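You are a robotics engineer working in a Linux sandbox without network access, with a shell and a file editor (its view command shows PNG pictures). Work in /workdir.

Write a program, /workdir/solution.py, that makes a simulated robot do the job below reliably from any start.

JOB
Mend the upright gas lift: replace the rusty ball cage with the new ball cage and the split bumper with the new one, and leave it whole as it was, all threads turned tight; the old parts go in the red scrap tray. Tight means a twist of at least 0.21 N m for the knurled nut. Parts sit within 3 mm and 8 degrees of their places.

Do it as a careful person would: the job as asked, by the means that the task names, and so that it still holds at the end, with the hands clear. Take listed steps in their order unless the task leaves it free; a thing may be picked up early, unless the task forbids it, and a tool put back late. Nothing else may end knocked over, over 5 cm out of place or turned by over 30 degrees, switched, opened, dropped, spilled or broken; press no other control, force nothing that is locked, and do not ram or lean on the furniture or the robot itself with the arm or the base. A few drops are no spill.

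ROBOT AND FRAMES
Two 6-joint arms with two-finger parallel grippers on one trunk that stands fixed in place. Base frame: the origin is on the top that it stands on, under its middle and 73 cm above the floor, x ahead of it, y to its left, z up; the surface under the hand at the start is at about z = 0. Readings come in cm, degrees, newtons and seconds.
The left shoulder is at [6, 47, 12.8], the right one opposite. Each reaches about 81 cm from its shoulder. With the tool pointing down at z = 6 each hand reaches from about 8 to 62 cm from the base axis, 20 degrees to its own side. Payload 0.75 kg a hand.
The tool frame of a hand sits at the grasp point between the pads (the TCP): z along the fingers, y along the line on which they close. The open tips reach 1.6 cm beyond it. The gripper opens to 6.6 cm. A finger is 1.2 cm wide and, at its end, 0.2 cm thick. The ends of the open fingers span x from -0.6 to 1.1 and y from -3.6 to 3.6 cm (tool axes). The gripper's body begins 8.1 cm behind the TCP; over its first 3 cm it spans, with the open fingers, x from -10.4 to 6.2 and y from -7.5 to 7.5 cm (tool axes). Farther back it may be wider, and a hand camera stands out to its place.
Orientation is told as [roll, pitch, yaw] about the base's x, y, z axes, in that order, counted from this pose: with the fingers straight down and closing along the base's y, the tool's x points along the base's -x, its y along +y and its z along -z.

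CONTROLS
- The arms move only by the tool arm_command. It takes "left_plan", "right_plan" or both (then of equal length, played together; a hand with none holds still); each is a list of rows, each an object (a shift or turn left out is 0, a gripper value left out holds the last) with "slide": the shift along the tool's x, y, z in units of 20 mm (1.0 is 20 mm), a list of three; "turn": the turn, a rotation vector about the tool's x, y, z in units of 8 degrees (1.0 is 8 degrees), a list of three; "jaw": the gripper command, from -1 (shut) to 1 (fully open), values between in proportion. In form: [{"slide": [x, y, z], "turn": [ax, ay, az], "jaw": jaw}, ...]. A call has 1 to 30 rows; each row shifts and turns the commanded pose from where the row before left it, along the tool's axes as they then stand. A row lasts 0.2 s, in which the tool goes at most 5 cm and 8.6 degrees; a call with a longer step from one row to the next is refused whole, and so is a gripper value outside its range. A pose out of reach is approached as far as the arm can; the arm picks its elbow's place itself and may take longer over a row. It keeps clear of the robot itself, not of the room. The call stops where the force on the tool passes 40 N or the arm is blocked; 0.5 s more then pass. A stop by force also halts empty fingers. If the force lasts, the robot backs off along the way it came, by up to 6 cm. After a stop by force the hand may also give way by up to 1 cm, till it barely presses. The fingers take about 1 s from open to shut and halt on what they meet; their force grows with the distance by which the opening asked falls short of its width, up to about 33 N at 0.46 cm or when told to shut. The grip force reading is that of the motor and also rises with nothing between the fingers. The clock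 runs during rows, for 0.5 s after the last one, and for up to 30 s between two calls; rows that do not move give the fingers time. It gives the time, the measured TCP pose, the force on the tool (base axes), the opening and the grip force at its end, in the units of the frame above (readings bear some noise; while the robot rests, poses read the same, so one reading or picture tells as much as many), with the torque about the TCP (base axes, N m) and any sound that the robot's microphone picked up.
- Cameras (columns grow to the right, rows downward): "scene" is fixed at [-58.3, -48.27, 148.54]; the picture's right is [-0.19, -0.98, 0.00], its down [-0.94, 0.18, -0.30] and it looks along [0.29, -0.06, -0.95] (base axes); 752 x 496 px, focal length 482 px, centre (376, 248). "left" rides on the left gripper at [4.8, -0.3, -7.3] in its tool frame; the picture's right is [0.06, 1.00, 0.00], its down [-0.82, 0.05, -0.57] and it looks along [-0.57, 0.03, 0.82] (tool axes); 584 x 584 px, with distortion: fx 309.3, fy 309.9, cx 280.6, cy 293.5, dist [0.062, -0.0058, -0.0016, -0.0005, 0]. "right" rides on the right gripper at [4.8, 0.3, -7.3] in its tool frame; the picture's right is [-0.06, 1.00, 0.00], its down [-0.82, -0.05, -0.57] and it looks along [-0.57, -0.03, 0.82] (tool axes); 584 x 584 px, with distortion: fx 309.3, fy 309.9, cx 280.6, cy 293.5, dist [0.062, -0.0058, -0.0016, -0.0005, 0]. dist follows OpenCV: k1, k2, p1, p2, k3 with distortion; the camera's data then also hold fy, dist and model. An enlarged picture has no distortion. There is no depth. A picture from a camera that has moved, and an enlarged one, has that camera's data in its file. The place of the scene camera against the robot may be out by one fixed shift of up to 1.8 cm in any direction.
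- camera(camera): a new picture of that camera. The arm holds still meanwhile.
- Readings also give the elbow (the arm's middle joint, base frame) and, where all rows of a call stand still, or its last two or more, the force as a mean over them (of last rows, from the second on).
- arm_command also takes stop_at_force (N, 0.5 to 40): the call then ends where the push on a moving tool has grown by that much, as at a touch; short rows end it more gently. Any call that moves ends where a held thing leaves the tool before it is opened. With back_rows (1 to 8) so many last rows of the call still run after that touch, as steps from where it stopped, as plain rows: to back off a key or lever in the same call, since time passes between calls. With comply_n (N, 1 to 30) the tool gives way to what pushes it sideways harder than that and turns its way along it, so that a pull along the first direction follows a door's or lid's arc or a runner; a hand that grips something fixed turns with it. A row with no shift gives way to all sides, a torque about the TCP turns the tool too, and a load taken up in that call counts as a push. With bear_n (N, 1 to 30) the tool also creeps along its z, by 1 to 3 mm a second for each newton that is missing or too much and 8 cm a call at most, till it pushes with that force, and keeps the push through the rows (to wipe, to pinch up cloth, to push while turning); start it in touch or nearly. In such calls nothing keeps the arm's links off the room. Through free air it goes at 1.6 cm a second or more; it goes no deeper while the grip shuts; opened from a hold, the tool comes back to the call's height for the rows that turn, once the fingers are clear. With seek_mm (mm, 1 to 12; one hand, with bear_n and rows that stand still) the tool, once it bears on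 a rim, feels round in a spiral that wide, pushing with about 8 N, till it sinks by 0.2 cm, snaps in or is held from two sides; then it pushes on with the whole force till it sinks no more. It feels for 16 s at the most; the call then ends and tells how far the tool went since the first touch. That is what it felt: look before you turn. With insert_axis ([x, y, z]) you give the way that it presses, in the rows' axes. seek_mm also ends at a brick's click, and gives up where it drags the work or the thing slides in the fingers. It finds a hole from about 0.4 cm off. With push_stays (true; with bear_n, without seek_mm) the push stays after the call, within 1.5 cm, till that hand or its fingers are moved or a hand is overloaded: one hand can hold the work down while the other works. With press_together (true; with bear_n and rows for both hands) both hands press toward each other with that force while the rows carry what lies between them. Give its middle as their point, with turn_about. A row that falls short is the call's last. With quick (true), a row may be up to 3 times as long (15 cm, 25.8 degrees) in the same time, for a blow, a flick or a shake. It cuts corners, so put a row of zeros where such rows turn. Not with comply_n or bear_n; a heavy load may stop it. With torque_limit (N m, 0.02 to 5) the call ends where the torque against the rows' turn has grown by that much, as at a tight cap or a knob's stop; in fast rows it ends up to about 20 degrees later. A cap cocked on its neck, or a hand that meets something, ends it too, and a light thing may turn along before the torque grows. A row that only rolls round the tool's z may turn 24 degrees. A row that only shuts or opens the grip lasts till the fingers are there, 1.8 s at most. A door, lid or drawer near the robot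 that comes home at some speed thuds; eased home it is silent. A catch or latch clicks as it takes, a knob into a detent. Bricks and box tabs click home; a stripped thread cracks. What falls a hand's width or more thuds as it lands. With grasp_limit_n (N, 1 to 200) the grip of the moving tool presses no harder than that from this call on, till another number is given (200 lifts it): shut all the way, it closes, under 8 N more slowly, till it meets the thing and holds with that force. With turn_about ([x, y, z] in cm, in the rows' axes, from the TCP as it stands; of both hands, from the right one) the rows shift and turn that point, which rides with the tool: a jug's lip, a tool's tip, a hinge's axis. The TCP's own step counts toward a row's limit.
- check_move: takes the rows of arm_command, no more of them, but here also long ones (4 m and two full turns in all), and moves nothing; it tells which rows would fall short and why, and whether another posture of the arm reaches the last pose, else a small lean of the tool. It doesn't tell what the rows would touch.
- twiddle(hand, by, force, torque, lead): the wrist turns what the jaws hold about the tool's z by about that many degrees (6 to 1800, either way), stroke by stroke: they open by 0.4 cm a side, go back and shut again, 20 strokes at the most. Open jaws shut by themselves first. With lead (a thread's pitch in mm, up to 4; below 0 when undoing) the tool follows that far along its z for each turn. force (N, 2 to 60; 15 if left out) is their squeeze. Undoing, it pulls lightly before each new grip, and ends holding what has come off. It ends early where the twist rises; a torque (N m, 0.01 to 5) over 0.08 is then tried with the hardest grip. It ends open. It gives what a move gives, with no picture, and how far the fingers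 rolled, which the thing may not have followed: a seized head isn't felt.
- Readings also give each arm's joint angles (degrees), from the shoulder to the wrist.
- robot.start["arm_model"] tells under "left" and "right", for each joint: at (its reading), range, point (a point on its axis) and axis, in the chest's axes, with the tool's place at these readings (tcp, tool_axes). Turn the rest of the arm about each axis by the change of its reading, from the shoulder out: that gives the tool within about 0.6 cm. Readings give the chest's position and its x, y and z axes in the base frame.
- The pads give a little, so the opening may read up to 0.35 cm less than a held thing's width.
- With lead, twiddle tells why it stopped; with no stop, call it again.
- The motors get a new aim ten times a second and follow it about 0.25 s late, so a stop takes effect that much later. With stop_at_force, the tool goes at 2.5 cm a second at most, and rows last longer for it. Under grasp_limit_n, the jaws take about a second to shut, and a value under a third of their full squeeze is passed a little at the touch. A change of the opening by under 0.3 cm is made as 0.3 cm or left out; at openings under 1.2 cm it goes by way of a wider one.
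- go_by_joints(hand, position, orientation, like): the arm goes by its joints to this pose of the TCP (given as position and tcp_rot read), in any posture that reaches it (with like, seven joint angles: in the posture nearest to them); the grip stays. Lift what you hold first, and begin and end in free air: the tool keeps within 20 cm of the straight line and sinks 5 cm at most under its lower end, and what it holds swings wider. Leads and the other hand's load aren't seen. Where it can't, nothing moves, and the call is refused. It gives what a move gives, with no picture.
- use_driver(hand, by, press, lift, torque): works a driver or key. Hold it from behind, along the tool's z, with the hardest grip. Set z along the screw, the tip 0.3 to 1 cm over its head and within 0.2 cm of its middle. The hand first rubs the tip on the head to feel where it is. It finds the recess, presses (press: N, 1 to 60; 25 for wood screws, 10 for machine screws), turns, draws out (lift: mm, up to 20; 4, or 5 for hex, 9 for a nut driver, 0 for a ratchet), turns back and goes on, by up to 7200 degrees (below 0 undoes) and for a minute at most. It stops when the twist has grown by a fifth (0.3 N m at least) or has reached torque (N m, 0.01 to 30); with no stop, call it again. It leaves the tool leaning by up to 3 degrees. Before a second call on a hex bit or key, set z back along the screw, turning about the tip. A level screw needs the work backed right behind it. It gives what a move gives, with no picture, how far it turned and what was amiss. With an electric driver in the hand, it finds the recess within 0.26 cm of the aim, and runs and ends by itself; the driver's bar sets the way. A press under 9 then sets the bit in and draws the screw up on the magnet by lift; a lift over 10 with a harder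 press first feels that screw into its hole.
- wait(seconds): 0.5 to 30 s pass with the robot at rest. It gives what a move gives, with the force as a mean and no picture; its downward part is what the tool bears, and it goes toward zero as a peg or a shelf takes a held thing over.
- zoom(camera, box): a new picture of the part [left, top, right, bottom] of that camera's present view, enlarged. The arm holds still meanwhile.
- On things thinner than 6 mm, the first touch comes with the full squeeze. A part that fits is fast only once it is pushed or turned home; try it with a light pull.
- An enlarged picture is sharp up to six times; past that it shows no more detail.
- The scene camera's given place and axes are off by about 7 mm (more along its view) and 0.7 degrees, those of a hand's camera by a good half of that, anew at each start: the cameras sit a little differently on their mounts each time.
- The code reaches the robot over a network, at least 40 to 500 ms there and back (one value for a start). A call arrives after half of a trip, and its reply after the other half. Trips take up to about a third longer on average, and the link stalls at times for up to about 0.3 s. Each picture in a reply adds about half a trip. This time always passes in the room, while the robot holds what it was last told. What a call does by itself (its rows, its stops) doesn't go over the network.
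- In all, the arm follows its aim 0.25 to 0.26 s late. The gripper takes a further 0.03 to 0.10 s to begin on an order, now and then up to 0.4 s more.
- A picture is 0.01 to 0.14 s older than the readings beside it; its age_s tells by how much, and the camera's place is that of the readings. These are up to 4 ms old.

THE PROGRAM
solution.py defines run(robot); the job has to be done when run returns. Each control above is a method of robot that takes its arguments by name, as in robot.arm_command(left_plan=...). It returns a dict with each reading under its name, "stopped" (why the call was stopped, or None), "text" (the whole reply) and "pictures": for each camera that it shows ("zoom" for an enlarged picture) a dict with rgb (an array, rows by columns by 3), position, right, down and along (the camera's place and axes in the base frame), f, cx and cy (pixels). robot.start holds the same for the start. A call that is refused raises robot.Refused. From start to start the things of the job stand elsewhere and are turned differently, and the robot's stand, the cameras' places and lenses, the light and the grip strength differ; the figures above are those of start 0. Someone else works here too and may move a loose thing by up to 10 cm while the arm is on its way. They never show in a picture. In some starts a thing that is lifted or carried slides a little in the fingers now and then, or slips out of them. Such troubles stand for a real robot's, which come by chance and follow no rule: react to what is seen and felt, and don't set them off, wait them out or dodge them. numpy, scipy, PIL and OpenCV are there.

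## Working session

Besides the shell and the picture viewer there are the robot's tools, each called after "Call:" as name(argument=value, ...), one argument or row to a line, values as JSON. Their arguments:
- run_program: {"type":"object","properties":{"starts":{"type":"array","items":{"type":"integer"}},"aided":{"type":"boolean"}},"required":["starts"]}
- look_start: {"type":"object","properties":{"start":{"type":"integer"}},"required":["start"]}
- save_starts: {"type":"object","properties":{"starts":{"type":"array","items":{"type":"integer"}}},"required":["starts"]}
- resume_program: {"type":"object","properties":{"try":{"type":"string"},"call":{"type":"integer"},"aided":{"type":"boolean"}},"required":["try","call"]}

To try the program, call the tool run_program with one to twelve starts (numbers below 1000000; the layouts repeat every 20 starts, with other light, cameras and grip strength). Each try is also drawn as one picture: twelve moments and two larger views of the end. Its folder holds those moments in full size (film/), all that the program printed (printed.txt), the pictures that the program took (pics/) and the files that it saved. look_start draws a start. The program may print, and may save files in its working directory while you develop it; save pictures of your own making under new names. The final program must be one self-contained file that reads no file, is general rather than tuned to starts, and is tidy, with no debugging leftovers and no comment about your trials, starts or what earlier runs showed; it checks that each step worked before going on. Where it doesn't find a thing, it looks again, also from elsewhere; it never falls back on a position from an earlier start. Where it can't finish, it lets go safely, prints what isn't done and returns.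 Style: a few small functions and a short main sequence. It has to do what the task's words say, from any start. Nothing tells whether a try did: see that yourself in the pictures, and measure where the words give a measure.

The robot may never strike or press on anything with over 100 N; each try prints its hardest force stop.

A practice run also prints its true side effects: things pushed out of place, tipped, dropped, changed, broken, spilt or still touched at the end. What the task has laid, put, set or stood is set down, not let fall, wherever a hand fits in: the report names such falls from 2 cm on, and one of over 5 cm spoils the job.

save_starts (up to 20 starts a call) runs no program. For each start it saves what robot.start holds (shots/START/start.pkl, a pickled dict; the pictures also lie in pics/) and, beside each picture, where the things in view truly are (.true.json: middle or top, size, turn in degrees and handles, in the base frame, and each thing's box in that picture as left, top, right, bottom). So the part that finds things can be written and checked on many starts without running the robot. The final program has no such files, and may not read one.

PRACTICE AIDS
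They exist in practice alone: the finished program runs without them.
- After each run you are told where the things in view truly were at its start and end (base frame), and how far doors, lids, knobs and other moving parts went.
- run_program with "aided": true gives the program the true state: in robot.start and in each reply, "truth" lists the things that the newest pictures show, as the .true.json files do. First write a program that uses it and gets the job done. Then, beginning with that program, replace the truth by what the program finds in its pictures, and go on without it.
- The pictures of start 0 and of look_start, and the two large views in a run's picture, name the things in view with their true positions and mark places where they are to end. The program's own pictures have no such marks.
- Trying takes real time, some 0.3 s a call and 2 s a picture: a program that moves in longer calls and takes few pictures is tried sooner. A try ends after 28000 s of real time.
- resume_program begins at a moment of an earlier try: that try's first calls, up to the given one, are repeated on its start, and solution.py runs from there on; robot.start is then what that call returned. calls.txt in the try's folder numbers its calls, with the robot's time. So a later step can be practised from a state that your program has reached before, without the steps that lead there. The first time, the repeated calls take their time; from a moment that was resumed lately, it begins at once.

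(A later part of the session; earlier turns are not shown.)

```bash
cd /workdir && ls runs | tail -15 && grep -E "SETBACK|GAVE|END|TIGHT|firm 1|turned" runs/022_*/out.txt | cut -c1-220
```

```text
020_start19
020_start5
021_start16
022_start16
022_start17
022_start20
022_start21
022_start22
022_start23
022_start24
022_start25
022_start26
022_start27
022_start28
022_start29
runs/022_start16/out.txt:grip nut, rise -0.02 firm 1 #42 t64 l [29.87 13.58 19.68] [ 0.2 0.3 -53.8] gap 2.86 F [0.6, -0.7, -0.4] Mz 0.00
runs/022_start16/out.txt:   turned 30 #43 t66 l [29.97 13.7 19.7 ] [ 0.3 0.2 -25.2] gap 2.86 F [1.6, 0.6, -0.1] Mz -0.20
runs/022_start16/out.txt:   turned 165 #50 t78 l [29.6 13.98 19.89] [ 0.5 -0.1 109.2] gap 2.69 F [4.2, -5.3, 3.1] Mz -0.17
runs/022_start16/out.txt:   turned 165 #57 t92 l [29.66 13.88 20.04] [ 0.2 -0.1 109.2] gap 2.86 F [0.8, -0.4, 1.3] Mz -0.18
runs/022_start16/out.txt:   turned 165 #63 t103 l [29.65 13.9 20.1 ] [ 0. -0.1 109.4] gap 2.87 F [2.6, -1.9, 0.7] Mz -0.16
runs/022_start16/out.txt:   turned 165 #69 t115 l [29.62 13.93 20.22] [ 0. 0.1 109.2] gap 2.69 F [4.1, -4.7, 4.4] Mz -0.14
runs/022_start16/out.txt:   turned 165 #75 t127 l [29.63 13.94 20.26] [ -0.2 0. 109.4] gap 2.84 F [1.6, -3.4, 1.6] Mz -0.15
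runs/022_start16/out.txt:   turned 165 #81 t139 l [29.67 13.87 20.37] [ -0.5 0.1 109.1] gap 2.87 F [1.8, -1.9, 1.8] Mz -0.13
runs/022_start16/out.txt:   turned 165 #87 t151 l [29.63 13.93 20.42] [ -0.4 0.1 109.2] gap 2.70 F [-0.8, 1.2, -0.6] Mz -0.12
runs/022_start16/out.txt:   turned -145 #530 t791 l [29.68 13.89 20.22] [ 0.2 -0.7 160.4] gap 2.69 F [-1.0, 1.0, 1.1] Mz 0.18
runs/022_start16/out.txt:   turned 61 #538 t806 l [29.61 13.87 20.44] [ 0.1 -0.2 6.7] gap 2.70 F [2.6, -4.5, 2.9] Mz 0.12
runs/022_start16/out.txt:   turned -41 #539 t811 l [29.66 13.93 20.41] [ 0.3 0. -96.6] gap 2.70 F [2.6, -2.9, 0.5] Mz 0.17
runs/022_start16/out.txt:   turned -145 #540 t815 l [29.67 13.88 20.38] [ -0.3 -0.3 160.3] gap 2.69 F [2.8, -3.4, 0.3] Mz 0.13
runs/022_start16/out.txt:   turned 61 #546 t829 l [29.58 13.85 20.36] [ 0.2 -0.2 6.8] gap 2.70 F [2.0, -2.0, 0.6] Mz 0.16
runs/022_start16/out.txt:   turned -41 #547 t833 l [29.65 13.94 20.33] [ 0.4 0.1 -96.3] gap 2.70 F [0.4, 0.4, -0.4] Mz 0.14
runs/022_start16/out.txt:   turned -145 #548 t837 l [29.71 13.87 20.32] [ -0.3 -0.3 160.2] gap 2.70 F [-2.0, 1.8, -0.4] Mz 0.14
runs/022_start16/out.txt:   turned 61 #555 t851 l [29.67 13.86 20.21] [ 0.2 -0.3 7.1] gap 2.70 F [1.9, -3.7, 0.0] Mz 0.16
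runs/022_start16/out.txt:   turned -41 #556 t855 l [29.64 13.87 20.17] [ 0.2 0.1 -96.3] gap 2.70 F [-0.6, -0.6, -0.1] Mz 0.20
runs/022_start16/out.txt:   turned -145 #557 t860 l [29.63 13.9 20.17] [ 0.1 -0.6 160.4] gap 2.69 F [-2.6, 3.5, -0.3] Mz 0.14
runs/022_start16/out.txt:   turned 61 #563 t874 l [29.56 13.86 20.13] [ 0.3 -0. 7.2] gap 2.72 F [-3.7, 4.9, -0.2] Mz 0.15
runs/022_start16/out.txt:   turned -41 #564 t878 l [29.67 13.96 20.12] [ 0.4 0.4 -96.1] gap 2.70 F [-0.2, -0.4, -0.2] Mz 0.16
runs/022_start16/out.txt:   turned -145 #565 t882 l [29.71 13.88 20.09] [ -0.1 -0.5 160.6] gap 2.70 F [-3.0, 3.6, -2.4] Mz 0.17
runs/022_start16/out.txt:   turned 61 #572 t896 l [29.67 13.89 19.89] [ 0.6 -0.1 7.3] gap 2.70 F [-2.7, 2.5, -1.1] Mz 0.20
runs/022_start16/out.txt:   turned -41 #573 t900 l [29.63 13.87 19.88] [ 0.4 0.5 -96.2] gap 2.69 F [-3.0, 3.6, 0.5] Mz 0.17
runs/022_start16/out.txt:   turned -145 #574 t905 l [29.6 13.91 19.85] [ 0.4 -1.1 160.7] gap 2.69 F [-3.2, 5.4, -1.6] Mz 0.18
runs/022_start16/out.txt:   turned 61 #581 t919 l [29.59 13.89 19.72] [1. 0.4 7.4] gap 2.70 F [1.3, -3.0, -0.1] Mz 0.18
runs/022_start16/out.txt:   turned -41 #582 t923 l [29.63 13.93 19.7 ] [ 0.5 1.2 -95.9] gap 2.69 F [0.8, -2.4, -0.9] Mz 0.17
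runs/022_start16/out.txt:   turned -145 #583 t927 l [29.66 13.9 19.69] [ 0.7 -1.4 160.5] gap 2.69 F [1.8, -4.1, 0.8] Mz 0.17
runs/022_start16/out.txt:   turned 61 #589 t941 l [29.6 13.86 19.7 ] [ 1. 0.1 35.6] gap 2.70 F [-1.9, 2.6, -0.6] Mz -0.18
runs/022_start16/out.txt:grip nut, rise 0.06 firm 1 #597 t950 l [29.97 13.93 19.84] [0.6 0.2 6. ] gap 2.84 F [1.7, -2.9, 0.2] Mz -0.03
runs/022_start16/out.txt:   turned 57 #598 t951 l [29.98 13.91 19.84] [0.5 0.2 4.1] gap 2.82 F [3.8, -6.6, 2.9] Mz 0.23
runs/022_start16/out.txt:   turned 55 #599 t952 l [29.99 13.91 19.81] [0.5 0.1 1.4] gap 2.79 F [5.3, -6.8, 2.9] Mz 0.14
runs/022_start16/out.txt:   turned 52 #600 t953 l [29.94 13.89 19.81] [ 0.5 0.2 -1.3] gap 2.74 F [-0.4, -0.3, -0.2] Mz 0.10
runs/022_start16/out.txt:   turned 50 #601 t954 l [29.94 13.89 19.81] [ 0.5 0.2 -3.3] gap 2.70 F [-4.3, 4.4, 0.4] Mz 0.19
runs/022_start16/out.txt:   turned 47 #602 t954 l [29.94 13.88 19.81] [ 0.5 0.2 -5.4] gap 2.70 F [-3.2, 2.7, -1.1] Mz 0.41
runs/022_start16/out.txt:   turned 45 #603 t956 l [29.94 13.87 19.81] [ 0.5 0.3 -8.3] gap 2.69 F [-1.9, -0.6, 0.0] Mz 0.47
runs/022_start16/out.txt:   turned 42 #604 t956 l [29.92 13.86 19.84] [ 0.4 0.3 -10.6] gap 2.69 F [-3.0, 2.6, -0.9] Mz 0.37
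runs/022_start16/out.txt:   turned 40 #605 t957 l [29.9 13.85 19.83] [ 0.3 0.4 -12.9] gap 2.69 F [-2.3, 0.2, 0.0] Mz 0.56
runs/022_start16/out.txt:TIGHT idle 0.16
runs/022_start16/out.txt:END t966 0
runs/022_start17/out.txt:grip nut, rise -0.04 firm 1 #38 t60 l [29.65 13.62 19.8 ] [ 0.5 0.5 -55.2] gap 2.85 F [-0.6, 0.5, 0.9] Mz -0.05
runs/022_start17/out.txt:   turned 30 #39 t63 l [29.74 13.69 19.8 ] [ 0.5 0.4 -27.2] gap 2.85 F [-0.4, 1.4, 1.5] Mz -0.16
runs/022_start17/out.txt:   turned 165 #47 t76 l [29.52 13.87 19.95] [ 0.7 -0.1 107.9] gap 2.67 F [2.3, -1.7, 3.6] Mz -0.09
runs/022_start17/out.txt:   turned 165 #54 t89 l [29.55 13.79 20. ] [ 0.4 -0.1 108. ] gap 2.85 F [1.0, -1.1, 0.3] Mz -0.11
runs/022_start17/out.txt:   turned 165 #61 t102 l [29.53 13.8 20.2 ] [ 0.2 -0.2 107.7] gap 2.88 F [4.6, -3.7, 3.7] Mz -0.11
runs/022_start17/out.txt:   turned 165 #67 t114 l [29.51 13.76 20.33] [ -0.1 -0.2 107.7] gap 2.70 F [3.4, -3.6, 4.6] Mz -0.10
runs/022_start17/out.txt:   turned 165 #74 t127 l [29.56 13.75 20.58] [ -0.9 0.1 107.9] gap 2.70 F [3.6, -4.2, 2.9] Mz -0.09
runs/022_start17/out.txt:   turned 165 #80 t139 l [29.5 13.86 20.67] [ -0.7 -0. 107.8] gap 2.88 F [-1.7, 3.8, -0.8] Mz -0.14
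runs/022_start17/out.txt:   turned 165 #91 t159 l [29.53 13.83 20.75] [ 0.3 0.3 107.7] gap 2.85 F [1.1, -1.1, 1.2] Mz -0.08
runs/022_start17/out.txt:   turned -145 #571 t857 l [29.43 13.81 20.34] [ 0.5 -1. 158.5] gap 2.85 F [-0.5, -0.6, 4.6] Mz 0.06
runs/022_start17/out.txt:   turned 61 #578 t871 l [29.56 13.81 20.52] [ 0.2 -0.5 5.1] gap 2.70 F [3.0, -2.8, -0.7] Mz 0.10
runs/022_start17/out.txt:   turned -41 #579 t876 l [29.54 13.76 20.51] [ 0.4 -0.3 -98.2] gap 2.70 F [1.7, -2.9, 0.1] Mz 0.09
runs/022_start17/out.txt:   turned -145 #580 t880 l [29.52 13.77 20.48] [ -0.5 -0.3 158.3] gap 2.67 F [3.2, -3.1, 1.4] Mz 0.12
runs/022_start17/out.txt:   turned 61 #586 t893 l [29.52 13.8 20.46] [ 0. -0.4 5.1] gap 2.70 F [0.8, 0.5, -0.2] Mz 0.08
runs/022_start17/out.txt:   turned -41 #587 t897 l [29.55 13.81 20.41] [ 0.5 -0.2 -97.9] gap 2.70 F [1.2, -0.7, -0.7] Mz 0.14
runs/022_start17/out.txt:   turned -145 #588 t901 l [29.56 13.8 20.38] [ -0.7 -0.4 158.1] gap 2.70 F [3.7, -3.9, 0.5] Mz 0.15
runs/022_start17/out.txt:   turned 61 #594 t914 l [29.53 13.8 20.36] [ 0.1 -0.4 5.2] gap 2.70 F [0.6, -0.6, -0.2] Mz 0.10
runs/022_start17/out.txt:   turned -41 #595 t919 l [29.52 13.81 20.33] [ 0.4 -0.1 -98.2] gap 2.70 F [1.7, -1.3, -0.4] Mz 0.11
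runs/022_start17/out.txt:   turned -145 #596 t923 l [29.52 13.8 20.31] [ -0.4 -0.4 158.4] gap 2.70 F [1.2, -0.1, -0.2] Mz 0.13
runs/022_start17/out.txt:   turned 61 #602 t936 l [29.49 13.79 20.29] [ 0.1 -0.2 5.5] gap 2.73 F [2.7, -3.0, -0.1] Mz 0.12
runs/022_start17/out.txt:   turned -41 #603 t940 l [29.52 13.85 20.26] [ 0.5 0.1 -98. ] gap 2.70 F [-0.2, 0.9, -0.1] Mz 0.11
runs/022_start17/out.txt:   turned -145 #604 t945 l [29.54 13.84 20.26] [ -0.4 -0.6 158.4] gap 2.70 F [-0.9, 0.4, 0.0] Mz 0.14
runs/022_start17/out.txt:   turned 61 #611 t959 l [29.47 13.82 20.2 ] [ 0.2 -0.2 5.2] gap 2.70 F [2.4, -4.0, 0.5] Mz 0.13
runs/022_start17/out.txt:   turned -41 #612 t964 l [29.51 13.86 20.18] [ 0.5 0.3 -97.9] gap 2.70 F [-0.6, 0.8, 0.6] Mz 0.11
runs/022_start17/out.txt:   turned -145 #613 t968 l [29.55 13.82 20.17] [ -0.3 -0.6 158.5] gap 2.70 F [0.3, 0.7, 0.3] Mz 0.14
runs/022_start17/out.txt:   turned 61 #620 t982 l [29.44 13.81 19.97] [0.7 0. 5.5] gap 2.73 F [-0.6, 0.6, 0.3] Mz 0.15
runs/022_start17/out.txt:   turned -41 #621 t987 l [29.51 13.89 19.97] [ 0.5 0.8 -98.1] gap 2.70 F [2.0, -3.3, -1.3] Mz 0.11
runs/022_start17/out.txt:   turned -145 #622 t991 l [29.54 13.86 19.95] [ 0.2 -1. 158.7] gap 2.70 F [-0.8, -0.2, 0.6] Mz 0.17
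runs/022_start17/out.txt:   turned 61 #629 t1006 l [29.45 13.85 19.93] [ 0.8 0. 23.7] gap 2.70 F [-0.3, 0.6, 0.5] Mz -0.17
runs/022_start17/out.txt:grip nut, rise 0.12 firm 1 #637 t1015 l [29.73 13.86 19.88] [0.9 0.2 4.1] gap 2.88 F [0.6, -1.0, 0.1] Mz -0.08
runs/022_start17/out.txt:   turned 57 #638 t1016 l [29.73 13.86 19.88] [0.9 0.2 2.6] gap 2.88 F [-3.6, 3.4, -0.1] Mz 0.36
runs/022_start17/out.txt:   turned 55 #639 t1016 l [29.74 13.85 19.88] [ 0.9 0.2 -0.1] gap 2.88 F [-2.4, 3.0, 0.3] Mz 0.38
runs/022_start17/out.txt:   turned 52 #640 t1018 l [29.74 13.84 19.88] [ 0.8 0.2 -2.6] gap 2.88 F [-2.5, 0.9, 0.2] Mz 0.35
runs/022_start17/out.txt:   turned 50 #641 t1018 l [29.75 13.83 19.88] [ 0.8 0.2 -5.1] gap 2.88 F [-2.4, 1.5, -0.7] Mz 0.31
runs/022_start17/out.txt:   turned 47 #642 t1020 l [29.76 13.81 19.89] [ 0.7 0.2 -7.8] gap 2.85 F [-0.2, -0.2, 0.2] Mz 0.24
runs/022_start17/out.txt:   turned 45 #643 t1020 l [29.78 13.79 19.9 ] [ 0.6 0.2 -10.3] gap 2.82 F [0.7, -1.4, -0.5] Mz 0.17
runs/022_start17/out.txt:   turned 42 #644 t1022 l [29.79 13.77 19.9 ] [ 0.7 0.1 -12.9] gap 2.79 F [1.7, -2.4, 0.0] Mz 0.17
runs/022_start17/out.txt:   turned 40 #645 t1022 l [29.81 13.76 19.9 ] [ 0.6 0.1 -15.6] gap 2.76 F [1.6, -1.5, -0.3] Mz 0.12
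runs/022_start17/out.txt:   turned 37 #646 t1023 l [29.8 13.75 19.9 ] [ 0.6 0.2 -17.9] gap 2.73 F [-0.7, -1.0, 0.7] Mz 0.14
runs/022_start17/out.txt:   turned 35 #647 t1024 l [29.81 13.74 19.9 ] [ 0.5 0.2 -20.1] gap 2.70 F [1.2, -1.6, 0.5] Mz 0.39
runs/022_start17/out.txt:grip nut, rise -0.04 firm 1 #655 t1033 l [29.76 13.89 19.79] [0.9 0.4 4. ] gap 2.88 F [-2.4, 2.1, -0.3] Mz -0.01
runs/022_start17/out.txt:   turned 57 #656 t1034 l [29.77 13.89 19.79] [1. 0.4 2.5] gap 2.88 F [-2.3, 1.3, 0.1] Mz 0.47
runs/022_start17/out.txt:TIGHT idle 0.13
runs/022_start17/out.txt:END t1042 0
runs/022_start20/out.txt:grip nut, rise 0.02 firm 1 #41 t64 l [30.13 7.91 19.68] [ 0.4 0.7 -54.6] gap 2.85 F [0.5, -2.6, 0.0] Mz -0.08
runs/022_start20/out.txt:   turned 30 #42 t67 l [30.16 7.94 19.68] [ 0.6 0.6 -26.5] gap 2.85 F [2.8, -2.4, 2.1] Mz -0.17
runs/022_start20/out.txt:   turned 165 #50 t81 l [30.02 8.11 19.81] [ 0.8 0.1 108.1] gap 2.69 F [-0.9, 2.2, -0.2] Mz -0.18
runs/022_start20/out.txt:   turned 165 #57 t95 l [30. 8.19 19.95] [ 0.8 -0.1 108.3] gap 2.85 F [-0.8, 1.8, 0.8] Mz -0.14
runs/022_start20/out.txt:   turned 165 #63 t107 l [30.04 8. 20.05] [ 0.2 0.2 108. ] gap 2.88 F [-0.9, 2.4, 0.0] Mz -0.18
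runs/022_start20/out.txt:   turned 165 #75 t126 l [30.01 8.11 20.27] [ 0. -0. 108.2] gap 2.69 F [1.9, -3.1, 4.0] Mz -0.18
runs/022_start20/out.txt:   turned 165 #81 t139 l [30.09 7.91 20.34] [ -0.6 0.3 107.8] gap 2.69 F [0.4, -0.1, 0.3] Mz -0.15
runs/022_start20/out.txt:   turned 165 #88 t153 l [30.04 8.01 20.44] [ -0.3 0.2 108.1] gap 2.88 F [0.5, -0.2, 0.9] Mz -0.15
runs/022_start20/out.txt:   turned 165 #99 t173 l [30.07 8.01 20.69] [ 0.6 0.2 108.1] gap 2.85 F [-2.3, 4.4, -0.3] Mz -0.12
runs/022_start20/out.txt:   turned -145 #562 t871 l [30.26 7.99 20.2 ] [ -0.3 0.2 159.7] gap 2.69 F [2.7, -2.7, -2.8] Mz 0.15
runs/022_start20/out.txt:   turned 61 #571 t888 l [30.06 8.04 20.5 ] [-0.2 0. 6.2] gap 2.69 F [1.1, -2.4, 0.0] Mz 0.16
runs/022_start20/out.txt:   turned -41 #572 t892 l [29.97 7.97 20.47] [ -0.2 -0.1 -97.3] gap 2.69 F [1.3, -2.4, -0.6] Mz 0.17
runs/022_start20/out.txt:   turned -145 #573 t896 l [29.91 8.06 20.43] [ 0.4 -0.1 159.6] gap 2.69 F [-3.7, 4.9, -1.6] Mz 0.19
runs/022_start20/out.txt:   turned 61 #579 t909 l [30.01 8.04 20.41] [-0. 0.1 6.2] gap 2.69 F [0.2, -0.1, -0.4] Mz 0.14
runs/022_start20/out.txt:   turned -41 #580 t914 l [29.95 8.01 20.38] [ -0.2 0.1 -97.2] gap 2.69 F [1.9, -4.6, -0.4] Mz 0.16
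runs/022_start20/out.txt:   turned -145 #581 t918 l [29.94 8.09 20.36] [ 0.5 -0.2 159.6] gap 2.69 F [-0.8, 1.8, -0.8] Mz 0.20
runs/022_start20/out.txt:   turned 61 #593 t939 l [29.94 8.05 20.13] [0.4 0.6 6.3] gap 2.69 F [-2.4, 4.3, 0.4] Mz 0.16
runs/022_start20/out.txt:   turned -41 #594 t943 l [29.96 8.08 20.12] [ -0.2 0.8 -96.9] gap 2.69 F [-4.9, 6.8, -0.6] Mz 0.18
runs/022_start20/out.txt:   turned -145 #595 t947 l [29.98 8.07 20.1 ] [ 0.9 -0.4 159.6] gap 2.69 F [-0.3, 0.1, -0.2] Mz 0.20
runs/022_start20/out.txt:   turned 61 #601 t960 l [29.95 8.05 20.09] [0.6 0.7 6.4] gap 2.74 F [-4.7, 5.8, -0.1] Mz 0.16
runs/022_start20/out.txt:   turned -41 #602 t965 l [29.96 8.06 20.09] [ -0.2 1. -97. ] gap 2.69 F [-4.6, 5.9, -0.4] Mz 0.15
runs/022_start20/out.txt:   turned -145 #603 t969 l [29.97 8.08 20.07] [ 1.1 -0.7 159.8] gap 2.69 F [-2.5, 4.0, 0.6] Mz 0.16
runs/022_start20/out.txt:   turned 61 #609 t982 l [29.77 8. 20.1 ] [0.7 0.9 6.5] gap 2.74 F [-2.1, 2.5, -0.3] Mz 0.17
runs/022_start20/out.txt:   turned -41 #610 t987 l [29.96 8.21 20.07] [ 0.4 1.3 -96.7] gap 2.71 F [-3.0, 5.0, 0.8] Mz 0.15
runs/022_start20/out.txt:   turned -145 #611 t991 l [30.16 7.98 20.06] [ 0.5 -0.4 160. ] gap 2.69 F [1.2, -1.6, -0.5] Mz 0.17
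runs/022_start20/out.txt:   turned 61 #618 t1005 l [29.85 7.99 19.84] [1. 1. 6.5] gap 2.76 F [1.9, -2.8, 4.8] Mz 0.17
runs/022_start20/out.txt:   turned -41 #619 t1010 l [29.99 8.12 19.83] [ 0.3 1.6 -96.8] gap 2.71 F [-0.2, 1.2, 0.7] Mz 0.15
runs/022_start20/out.txt:   turned -145 #620 t1014 l [30.1 8.01 19.8 ] [ 1. -0.9 160. ] gap 2.69 F [-3.2, 4.5, -0.9] Mz 0.17
runs/022_start20/out.txt:   turned 61 #626 t1028 l [29.92 7.96 19.87] [ 1. 0.8 27.8] gap 2.71 F [2.0, -0.2, 0.3] Mz -0.16
runs/022_start20/out.txt:grip nut, rise 0.04 firm 1 #632 t1035 l [30.24 8.03 19.64] [0.7 1.1 4.7] gap 2.88 F [0.2, -0.9, 0.0] Mz 0.03
runs/022_start20/out.txt:   turned 57 #633 t1036 l [30.28 8.03 19.64] [0.8 1. 3. ] gap 2.88 F [0.4, -1.0, 1.0] Mz 0.32
runs/022_start20/out.txt:   turned 55 #634 t1037 l [30.24 8.01 19.64] [0.7 1.2 0.3] gap 2.85 F [-4.5, 6.8, -0.4] Mz 0.30
runs/022_start20/out.txt:   turned 52 #635 t1038 l [30.26 8. 19.64] [ 0.6 1.1 -2.4] gap 2.83 F [0.6, -1.9, 0.1] Mz 0.25
runs/022_start20/out.txt:   turned 50 #636 t1039 l [30.27 7.99 19.64] [ 0.5 1.2 -4.8] gap 2.81 F [-0.7, -1.1, -0.3] Mz 0.20
runs/022_start20/out.txt:   turned 47 #637 t1040 l [30.27 7.98 19.64] [ 0.5 1.1 -7.6] gap 2.76 F [-0.2, -1.1, -0.6] Mz 0.16
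runs/022_start20/out.txt:   turned 45 #638 t1041 l [30.27 8. 19.63] [ 0.5 1.1 -10. ] gap 2.71 F [-0.7, -0.6, -0.3] Mz 0.05
runs/022_start20/out.txt:   turned 42 #639 t1042 l [30.25 8. 19.63] [ 0.5 1.2 -11.8] gap 2.69 F [0.0, -1.6, 0.8] Mz 0.30
runs/022_start20/out.txt:   turned 40 #640 t1043 l [30.25 7.99 19.63] [ 0.5 1.1 -14.2] gap 2.69 F [-4.2, 4.2, 0.4] Mz 0.41
< truncated lines 139-413 >
...20.08] [ -0.1 -0.2 108.6] gap 2.89 F [2.9, -4.3, 4.6] Mz -0.14
runs/022_start27/out.txt:   turned 165 #69 t108 l [29.52 13.25 20.16] [ -0.2 -0.1 108.3] gap 2.86 F [1.2, 0.2, 0.0] Mz -0.14
runs/022_start27/out.txt:   turned 165 #77 t121 l [29.53 13.25 20.39] [ -0.5 -0.1 108.4] gap 2.68 F [-0.5, 1.4, 0.0] Mz -0.17
runs/022_start27/out.txt:   turned 165 #83 t132 l [29.5 13.26 20.48] [ -0.6 -0. 108.6] gap 2.86 F [1.8, -1.6, 3.2] Mz -0.13
runs/022_start27/out.txt:   turned 165 #95 t153 l [29.52 13.19 20.71] [ 0.1 0.4 108.5] gap 2.89 F [1.9, -0.3, 1.6] Mz -0.10
runs/022_start27/out.txt:   turned -145 #581 t798 l [29.51 13.2 20.19] [ -0.5 -0.3 159.2] gap 2.68 F [1.1, -1.9, 6.2] Mz 0.15
runs/022_start27/out.txt:   turned 61 #588 t812 l [29.56 13.2 20.59] [-0.7 -1. 6. ] gap 2.68 F [-3.1, 4.3, -2.0] Mz 0.10
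runs/022_start27/out.txt:   turned -41 #589 t816 l [29.53 13.18 20.6 ] [ 0.3 -1.3 -97. ] gap 2.68 F [0.8, -1.8, -0.3] Mz 0.13
runs/022_start27/out.txt:   turned -145 #590 t820 l [29.52 13.21 20.57] [ -1.4 0.5 159.4] gap 2.68 F [-2.2, 2.6, 0.0] Mz 0.12
runs/022_start27/out.txt:   turned 61 #596 t832 l [29.57 13.2 20.56] [-0.6 -1. 6.2] gap 2.70 F [1.3, -0.6, 0.3] Mz 0.13
runs/022_start27/out.txt:   turned -41 #597 t837 l [29.53 13.19 20.55] [ 0.4 -1.2 -97.1] gap 2.68 F [-0.5, -1.2, 0.5] Mz 0.14
runs/022_start27/out.txt:   turned -145 #598 t841 l [29.53 13.22 20.52] [ -1.3 0.4 159.6] gap 2.68 F [-4.0, 5.0, -0.8] Mz 0.14
runs/022_start27/out.txt:   turned 61 #605 t856 l [29.5 13.17 20.33] [-0.2 -0.8 6. ] gap 2.70 F [0.8, -1.8, -0.5] Mz 0.12
runs/022_start27/out.txt:   turned -41 #606 t860 l [29.53 13.23 20.34] [ 0.6 -0.6 -97.1] gap 2.70 F [-0.3, -0.4, -0.1] Mz 0.14
runs/022_start27/out.txt:   turned -145 #607 t864 l [29.58 13.18 20.31] [ -1.2 -0.1 159.7] gap 2.68 F [3.0, -4.4, 1.9] Mz 0.12
runs/022_start27/out.txt:   turned 61 #614 t878 l [29.54 13.19 20.1 ] [-0.1 -0.7 6.2] gap 2.70 F [-1.8, 2.1, -0.9] Mz 0.10
runs/022_start27/out.txt:   turned -41 #615 t882 l [29.51 13.2 20.06] [ 0.5 -0.5 -96.9] gap 2.70 F [-2.6, 2.3, -0.9] Mz 0.14
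runs/022_start27/out.txt:   turned -145 #616 t886 l [29.52 13.24 20.06] [ -0.7 -0.3 159.5] gap 2.68 F [0.2, -1.1, 0.3] Mz 0.12
runs/022_start27/out.txt:   turned 61 #622 t899 l [29.47 13.19 20.01] [ 0.1 -0.5 6.3] gap 2.73 F [1.8, -4.3, -0.2] Mz 0.12
runs/022_start27/out.txt:   turned -41 #623 t903 l [29.53 13.3 20.01] [ 0.8 -0.1 -97.1] gap 2.70 F [0.0, 2.7, -0.3] Mz 0.12
runs/022_start27/out.txt:   turned -145 #624 t907 l [29.57 13.22 19.97] [ -0.8 -0.4 159.6] gap 2.70 F [0.3, 1.3, -0.7] Mz 0.11
runs/022_start27/out.txt:   turned 61 #630 t920 l [29.43 13.19 19.99] [ 0.2 -0.4 6.3] gap 2.73 F [1.3, -3.1, 0.2] Mz 0.16
runs/022_start27/out.txt:   turned -41 #631 t925 l [29.51 13.31 19.98] [ 0.7 0. -96.7] gap 2.70 F [-0.3, -0.2, 0.4] Mz 0.16
runs/022_start27/out.txt:   turned -145 #632 t929 l [29.6 13.23 19.93] [ -0.7 -0.5 159.8] gap 2.70 F [1.3, -3.0, 0.0] Mz 0.11
runs/022_start27/out.txt:   turned 61 #638 t942 l [29.38 13.12 19.94] [ 0.1 -0.3 31.7] gap 2.73 F [-1.7, 2.0, 0.1] Mz -0.11
runs/022_start27/out.txt:grip nut, rise 0.12 firm 1 #644 t948 l [29.94 13.26 19.72] [ 0.2 -0.5 4.9] gap 2.83 F [0.8, -1.7, -0.1] Mz -0.01
runs/022_start27/out.txt:   turned 57 #645 t948 l [29.91 13.24 19.72] [ 0.2 -0.4 2.9] gap 2.81 F [-0.2, -1.3, 0.0] Mz 0.12
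runs/022_start27/out.txt:   turned 55 #646 t949 l [29.89 13.24 19.74] [ 0.1 -0.3 0.4] gap 2.78 F [1.0, -1.1, 0.0] Mz 0.12
runs/022_start27/out.txt:   turned 52 #647 t950 l [29.86 13.22 19.73] [ 0.2 -0.2 -2.1] gap 2.73 F [-3.5, 3.6, -0.1] Mz 0.01
runs/022_start27/out.txt:   turned 50 #648 t951 l [29.84 13.21 19.73] [ 0.1 -0.1 -4.4] gap 2.70 F [-4.5, 4.3, -0.2] Mz 0.30
runs/022_start27/out.txt:   turned 47 #649 t952 l [29.85 13.2 19.73] [ 0.1 -0.2 -6.5] gap 2.68 F [1.3, -2.5, 0.6] Mz 0.39
runs/022_start27/out.txt:   turned 45 #650 t953 l [29.85 13.19 19.73] [ 0.1 -0.1 -9.2] gap 2.68 F [-4.1, 1.5, 0.1] Mz 0.47
runs/022_start27/out.txt:TIGHT idle 0.13
runs/022_start27/out.txt:END t960 0
runs/022_start28/out.txt:grip nut, rise -0.08 firm 1 #40 t62 l [30.46 13.39 19.65] [ 0.4 0.5 -51.4] gap 2.88 F [1.9, -2.9, 1.2] Mz -0.04
runs/022_start28/out.txt:   turned 30 #41 t64 l [30.53 13.47 19.68] [ 0.8 0.3 -22.9] gap 2.88 F [-0.4, 3.2, 0.6] Mz -0.15
runs/022_start28/out.txt:   turned 165 #48 t76 l [30.23 13.65 19.9 ] [ 0.3 -0.2 111.4] gap 2.68 F [-1.9, 3.6, 0.0] Mz -0.13
runs/022_start28/out.txt:   turned 165 #54 t88 l [30.21 13.69 20. ] [ 0.3 -0.3 111.4] gap 2.84 F [0.5, 0.6, 2.5] Mz -0.13
runs/022_start28/out.txt:   turned 165 #60 t100 l [30.24 13.61 20.08] [ -0.1 -0.1 111.9] gap 2.88 F [2.9, -2.0, 0.4] Mz -0.12
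runs/022_start28/out.txt:   turned 165 #66 t112 l [30.21 13.63 20.29] [ -0.1 -0. 111.5] gap 2.70 F [0.4, 1.2, 2.5] Mz -0.13
runs/022_start28/out.txt:   turned 165 #72 t124 l [30.33 13.45 20.37] [ -0.9 0.1 111.3] gap 2.69 F [2.5, -2.5, 2.5] Mz -0.14
runs/022_start28/out.txt:   turned 165 #78 t136 l [30.35 13.34 20.48] [ -1.5 0.1 111.1] gap 2.72 F [1.9, -2.5, 0.0] Mz -0.12
runs/022_start28/out.txt:   turned 165 #91 t158 l [30.18 13.68 20.63] [ 0.4 0. 111.7] gap 2.86 F [-1.2, 2.8, -0.8] Mz -0.10
runs/022_start28/out.txt:   turned -145 #544 t818 l [30.13 13.64 20.22] [ 0.4 -0.8 163.1] gap 2.86 F [0.6, -1.1, 5.7] Mz 0.19
runs/022_start28/out.txt:   turned 61 #551 t832 l [30.28 13.62 20.58] [-0.3 -0.5 9.8] gap 2.88 F [1.5, -2.8, -1.1] Mz 0.11
runs/022_start28/out.txt:   turned -41 #552 t836 l [30.23 13.59 20.56] [ 0.2 -0.6 -93.5] gap 2.88 F [0.9, -2.6, 0.1] Mz 0.11
runs/022_start28/out.txt:   turned -145 #553 t841 l [30.21 13.62 20.49] [ -0.5 0.1 163.1] gap 2.88 F [0.8, -1.8, 0.0] Mz 0.15
runs/022_start28/out.txt:   turned 61 #559 t854 l [30.24 13.64 20.5 ] [-0.2 -0.5 9.7] gap 2.89 F [0.3, -1.9, 0.8] Mz 0.13
runs/022_start28/out.txt:   turned -41 #560 t858 l [30.25 13.62 20.51] [ 0.1 -0.5 -93.2] gap 2.89 F [1.5, -2.8, -0.1] Mz 0.16
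runs/022_start28/out.txt:   turned -145 #561 t862 l [30.24 13.63 20.48] [ -0.5 0.1 163.1] gap 2.89 F [-0.2, 0.5, 0.8] Mz 0.13
runs/022_start28/out.txt:   turned 61 #572 t881 l [30.25 13.62 20.39] [ 0.1 -0.3 10. ] gap 2.86 F [-0.7, 0.6, -0.7] Mz 0.14
runs/022_start28/out.txt:   turned -41 #573 t885 l [30.25 13.59 20.36] [ 0.3 -0.2 -93.6] gap 2.86 F [-1.7, 0.1, 0.0] Mz 0.14
runs/022_start28/out.txt:   turned -145 #574 t890 l [30.23 13.62 20.32] [ -0.3 -0.2 162.9] gap 2.86 F [0.7, -2.0, -0.1] Mz 0.10
runs/022_start28/out.txt:   turned 61 #582 t906 l [30.26 13.63 20.16] [ 0.1 -0.3 9.8] gap 2.70 F [1.4, -1.4, 0.2] Mz 0.10
runs/022_start28/out.txt:   turned -41 #583 t910 l [30.24 13.59 20.14] [ 0.2 -0.1 -93.4] gap 2.69 F [2.9, -5.3, 0.0] Mz 0.17
runs/022_start28/out.txt:   turned -145 #584 t914 l [30.21 13.63 20.12] [ -0.2 -0.2 163.3] gap 2.69 F [-3.3, 2.6, -0.1] Mz 0.11
runs/022_start28/out.txt:   turned 61 #591 t928 l [30.16 13.6 20. ] [0.6 0.1 9.9] gap 2.70 F [-0.9, 1.0, 0.1] Mz 0.14
runs/022_start28/out.txt:   turned -41 #592 t933 l [30.23 13.68 20.01] [ 0.5 0.6 -93.2] gap 2.69 F [-3.2, 2.5, -0.5] Mz 0.14
runs/022_start28/out.txt:   turned -145 #593 t937 l [30.32 13.62 19.96] [ -0. -0.8 163.4] gap 2.69 F [0.3, -2.1, -0.4] Mz 0.14
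runs/022_start28/out.txt:   turned 61 #599 t950 l [30.19 13.58 19.96] [ 0.6 0.1 10.1] gap 2.72 F [-1.7, 2.1, 0.5] Mz 0.17
runs/022_start28/out.txt:   turned -41 #600 t954 l [30.24 13.66 19.94] [ 0.4 0.7 -93. ] gap 2.70 F [-0.1, 0.8, 0.1] Mz 0.13
runs/022_start28/out.txt:   turned -145 #601 t958 l [30.32 13.62 19.94] [ 0.1 -0.9 163.5] gap 2.69 F [1.3, -3.0, 0.0] Mz 0.14
runs/022_start28/out.txt:   turned 61 #609 t975 l [30.2 13.6 19.84] [ 0.6 0.1 10.3] gap 2.71 F [-3.3, 3.7, -1.0] Mz 0.28
runs/022_start28/out.txt:grip nut, rise -0.06 firm 1 #615 t981 l [30.51 13.65 19.6 ] [0.9 0.4 8.6] gap 2.77 F [-3.9, 6.1, 0.4] Mz 0.02
runs/022_start28/out.txt:   turned 57 #616 t982 l [30.51 13.65 19.6 ] [0.9 0.4 6.8] gap 2.77 F [-3.0, -0.4, 0.2] Mz 0.32
runs/022_start28/out.txt:   turned 55 #617 t983 l [30.51 13.64 19.6 ] [0.9 0.4 4.5] gap 2.77 F [-0.2, -0.6, 0.5] Mz 0.37
runs/022_start28/out.txt:   turned 52 #618 t984 l [30.51 13.63 19.6 ] [0.8 0.4 1.7] gap 2.77 F [-0.3, -1.1, 0.3] Mz 0.41
runs/022_start28/out.txt:   turned 50 #619 t985 l [30.49 13.6 19.58] [ 0.8 0.4 -0.7] gap 2.77 F [-3.2, 1.1, 0.0] Mz 0.48
runs/022_start28/out.txt:TIGHT idle 0.14
runs/022_start28/out.txt:END t993 0
runs/022_start29/out.txt:grip nut, rise 0.02 firm 1 #40 t60 l [31.75 14.11 19.8 ] [ 0.3 0.3 -51.8] gap 2.88 F [0.7, -1.2, 0.3] Mz -0.05
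runs/022_start29/out.txt:   turned 30 #41 t63 l [31.84 14.22 19.78] [ 0.5 0.2 -23.5] gap 2.88 F [2.0, -0.2, 0.6] Mz -0.14
runs/022_start29/out.txt:   turned 165 #48 t76 l [31.49 14.56 19.9 ] [ 0.7 -0.3 111.2] gap 2.67 F [5.7, -4.5, 6.6] Mz -0.16
runs/022_start29/out.txt:   turned 165 #54 t87 l [31.53 14.43 20.01] [ 0.4 -0.2 111.2] gap 2.85 F [2.3, -2.4, 2.9] Mz -0.12
runs/022_start29/out.txt:   turned 165 #62 t101 l [31.52 14.5 20.25] [ 0.4 -0.2 111.1] gap 2.88 F [-1.0, 2.5, 1.8] Mz -0.12
runs/022_start29/out.txt:   turned 165 #69 t115 l [31.52 14.43 20.35] [ -0.3 -0.3 111.1] gap 2.67 F [0.4, 1.0, 0.4] Mz -0.10
runs/022_start29/out.txt:   turned 165 #75 t127 l [31.59 14.22 20.46] [ -0.9 -0. 111.1] gap 2.70 F [0.2, 0.0, -1.2] Mz -0.11
runs/022_start29/out.txt:   turned 165 #82 t141 l [31.55 14.32 20.62] [ -0.8 -0. 110.8] gap 2.88 F [-2.4, 4.7, 0.1] Mz -0.13
runs/022_start29/out.txt:   turned 165 #93 t160 l [31.54 14.42 20.7 ] [ 0.5 0. 111.5] gap 2.85 F [-0.1, 1.0, -0.8] Mz -0.09
runs/022_start29/out.txt:   turned -145 #527 t781 l [31.77 14.35 20.35] [ -0.6 0.4 162.7] gap 2.70 F [2.0, -2.7, -1.8] Mz 0.14
runs/022_start29/out.txt:   turned 61 #534 t795 l [31.47 14.35 20.63] [-0.3 -0.2 9.3] gap 2.67 F [0.0, 0.7, 0.1] Mz 0.16
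runs/022_start29/out.txt:   turned -41 #535 t799 l [31.57 14.41 20.6 ] [ 0.2 -0.2 -94.1] gap 2.67 F [-0.3, 1.0, -0.6] Mz 0.16
runs/022_start29/out.txt:   turned -145 #536 t804 l [31.59 14.34 20.54] [ -0.5 0.1 162.4] gap 2.67 F [0.8, 0.7, -0.1] Mz 0.10
runs/022_start29/out.txt:   turned 61 #542 t817 l [31.53 14.33 20.55] [-0.2 -0.1 9.3] gap 2.70 F [1.2, -0.5, 0.5] Mz 0.13
runs/022_start29/out.txt:   turned -41 #543 t821 l [31.52 14.35 20.52] [ -0. -0.1 -93.9] gap 2.70 F [-1.5, 2.9, 0.4] Mz 0.12
runs/022_start29/out.txt:   turned -145 #544 t825 l [31.54 14.38 20.46] [ -0. 0. 162.6] gap 2.70 F [0.0, 0.5, -0.1] Mz 0.14
runs/022_start29/out.txt:   turned 61 #550 t838 l [31.5 14.33 20.45] [-0.1 0. 9.5] gap 2.73 F [-1.9, 1.1, 0.2] Mz 0.14
runs/022_start29/out.txt:   turned -41 #551 t842 l [31.53 14.4 20.42] [ 0.1 0.1 -93.9] gap 2.73 F [-1.0, -0.2, -0.3] Mz 0.17
runs/022_start29/out.txt:   turned -145 #552 t847 l [31.58 14.36 20.38] [ -0.2 -0.2 162.9] gap 2.70 F [2.7, -2.0, 0.3] Mz 0.12
runs/022_start29/out.txt:   turned 61 #558 t860 l [31.44 14.3 20.34] [0.1 0.1 9.1] gap 2.79 F [-2.9, 2.4, -0.2] Mz 0.11
runs/022_start29/out.txt:   turned -41 #559 t864 l [31.53 14.46 20.31] [ 0.2 0.4 -93.8] gap 2.76 F [-1.2, 2.6, -0.2] Mz 0.18
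runs/022_start29/out.txt:   turned -145 #560 t868 l [31.68 14.34 20.3 ] [ -0.4 -0.2 163.2] gap 2.73 F [1.8, -1.7, -0.1] Mz 0.09
runs/022_start29/out.txt:   turned 61 #566 t881 l [31.44 14.32 20.26] [0.2 0.1 9.5] gap 2.76 F [1.9, -2.3, -0.3] Mz 0.10
runs/022_start29/out.txt:   turned -41 #567 t885 l [31.54 14.47 20.24] [ 0.4 0.4 -93.7] gap 2.76 F [-1.7, 3.6, -0.1] Mz 0.13
runs/022_start29/out.txt:   turned -145 #568 t889 l [31.65 14.33 20.19] [ -0.2 -0.3 163. ] gap 2.73 F [0.9, -1.3, -0.2] Mz 0.13
runs/022_start29/out.txt:   turned 61 #575 t903 l [31.44 14.3 20.03] [0.5 0.3 9.5] gap 2.79 F [-0.2, 2.3, 0.4] Mz 0.15
runs/022_start29/out.txt:   turned -41 #576 t907 l [31.53 14.43 20.03] [ 0.3 0.8 -93.6] gap 2.79 F [-1.3, 1.8, 0.4] Mz 0.12
runs/022_start29/out.txt:   turned -145 #577 t912 l [31.64 14.32 19.98] [ 0.1 -0.8 162.9] gap 2.76 F [-0.6, 1.3, -0.7] Mz 0.12
runs/022_start29/out.txt:   turned 61 #584 t926 l [31.58 14.38 19.87] [ 0.5 0. 20.3] gap 2.85 F [1.4, -1.0, 2.1] Mz -0.22
runs/022_start29/out.txt:grip nut, rise -0.04 firm 1 #594 t937 l [31.82 14.41 19.82] [0.3 0.1 7.2] gap 2.88 F [0.4, -1.5, 0.2] Mz 0.03
runs/022_start29/out.txt:   turned 57 #595 t938 l [31.82 14.4 19.82] [0.4 0.1 5.9] gap 2.88 F [-0.1, -1.3, -0.1] Mz 0.39
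runs/022_start29/out.txt:   turned 55 #596 t939 l [31.83 14.39 19.82] [0.3 0.1 3.1] gap 2.88 F [2.2, -2.9, 0.5] Mz 0.31
runs/022_start29/out.txt:   turned 52 #597 t940 l [31.83 14.38 19.82] [0.3 0.1 0.5] gap 2.85 F [-0.2, -1.1, -0.5] Mz 0.27
runs/022_start29/out.txt:   turned 50 #598 t941 l [31.84 14.37 19.82] [ 0.3 0.1 -2.1] gap 2.85 F [-0.3, -1.3, 0.6] Mz 0.23
runs/022_start29/out.txt:   turned 47 #599 t942 l [31.85 14.36 19.82] [ 0.2 0. -4.6] gap 2.82 F [1.9, -2.6, 0.0] Mz 0.11
runs/022_start29/out.txt:   turned 45 #600 t943 l [31.86 14.35 19.82] [ 0.2 -0. -7.1] gap 2.79 F [2.8, -4.5, -0.5] Mz 0.14
runs/022_start29/out.txt:   turned 42 #601 t944 l [31.85 14.32 19.82] [ 0.1 -0. -9.8] gap 2.73 F [2.4, -4.0, -0.5] Mz 0.03
runs/022_start29/out.txt:   turned 40 #602 t945 l [31.85 14.31 19.82] [ 0.1 0.1 -12. ] gap 2.70 F [1.5, -3.6, 0.1] Mz 0.23
runs/022_start29/out.txt:   turned 37 #603 t946 l [31.85 14.3 19.82] [ 0. 0.1 -14. ] gap 2.70 F [2.3, -5.9, 0.0] Mz 0.37
runs/022_start29/out.txt:   turned 35 #604 t947 l [31.85 14.29 19.82] [ 0. -0. -16.6] gap 2.70 F [1.0, -3.9, 0.1] Mz 0.41
runs/022_start29/out.txt:grip nut, rise -0.04 firm 1 #609 t952 l [31.79 14.4 19.82] [0.4 0.1 7.2] gap 2.88 F [-2.9, 4.7, -0.3] Mz -0.16
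runs/022_start29/out.txt:   turned 57 #610 t953 l [31.79 14.4 19.82] [0.4 0.2 6. ] gap 2.88 F [-3.5, 1.6, 0.2] Mz 0.46
runs/022_start29/out.txt:   turned 55 #611 t954 l [31.8 14.39 19.82] [0.4 0.1 3.5] gap 2.88 F [-5.1, 3.6, 0.4] Mz 0.42
runs/022_start29/out.txt:   turned 52 #612 t955 l [31.81 14.38 19.83] [0.3 0.1 0.6] gap 2.88 F [-2.4, 2.6, 0.1] Mz 0.37
runs/022_start29/out.txt:   turned 50 #613 t956 l [31.81 14.37 19.82] [ 0.3 0.2 -2. ] gap 2.88 F [-3.0, 1.3, 0.2] Mz 0.34
runs/022_start29/out.txt:   turned 47 #614 t957 l [31.82 14.36 19.83] [ 0.3 0.1 -4.6] gap 2.85 F [-1.3, 0.5, 0.1] Mz 0.26
runs/022_start29/out.txt:   turned 45 #615 t958 l [31.83 14.36 19.82] [ 0.2 0.1 -6.9] gap 2.85 F [-2.1, 2.0, 0.2] Mz 0.24
runs/022_start29/out.txt:   turned 42 #616 t959 l [31.82 14.35 19.82] [ 0.2 0.2 -9.7] gap 2.82 F [-3.5, 1.3, 0.6] Mz 0.16
runs/022_start29/out.txt:   turned 40 #617 t960 l [31.81 14.34 19.82] [ 0.2 0.2 -12.3] gap 2.76 F [-0.5, -0.9, -0.1] Mz 0.11
runs/022_start29/out.txt:   turned 37 #618 t960 l [31.8 14.33 19.82] [ 0.1 0.2 -15.1] gap 2.73 F [-0.6, -0.9, 0.6] Mz 0.02
runs/022_start29/out.txt:   turned 35 #619 t962 l [31.77 14.33 19.83] [ 0.1 0.3 -17.1] gap 2.70 F [-0.5, -1.1, 0.4] Mz 0.25
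runs/022_start29/out.txt:grip nut, rise -0.02 firm 1 #624 t967 l [31.82 14.44 19.81] [0.4 0. 7.2] gap 2.88 F [-0.4, -0.3, -0.1] Mz -0.12
runs/022_start29/out.txt:   turned 57 #625 t968 l [31.83 14.43 19.81] [0.5 0. 6.1] gap 2.88 F [-1.1, -0.4, 0.4] Mz 0.50
runs/022_start29/out.txt:TIGHT idle 0.13
runs/022_start29/out.txt:END t976 0
```

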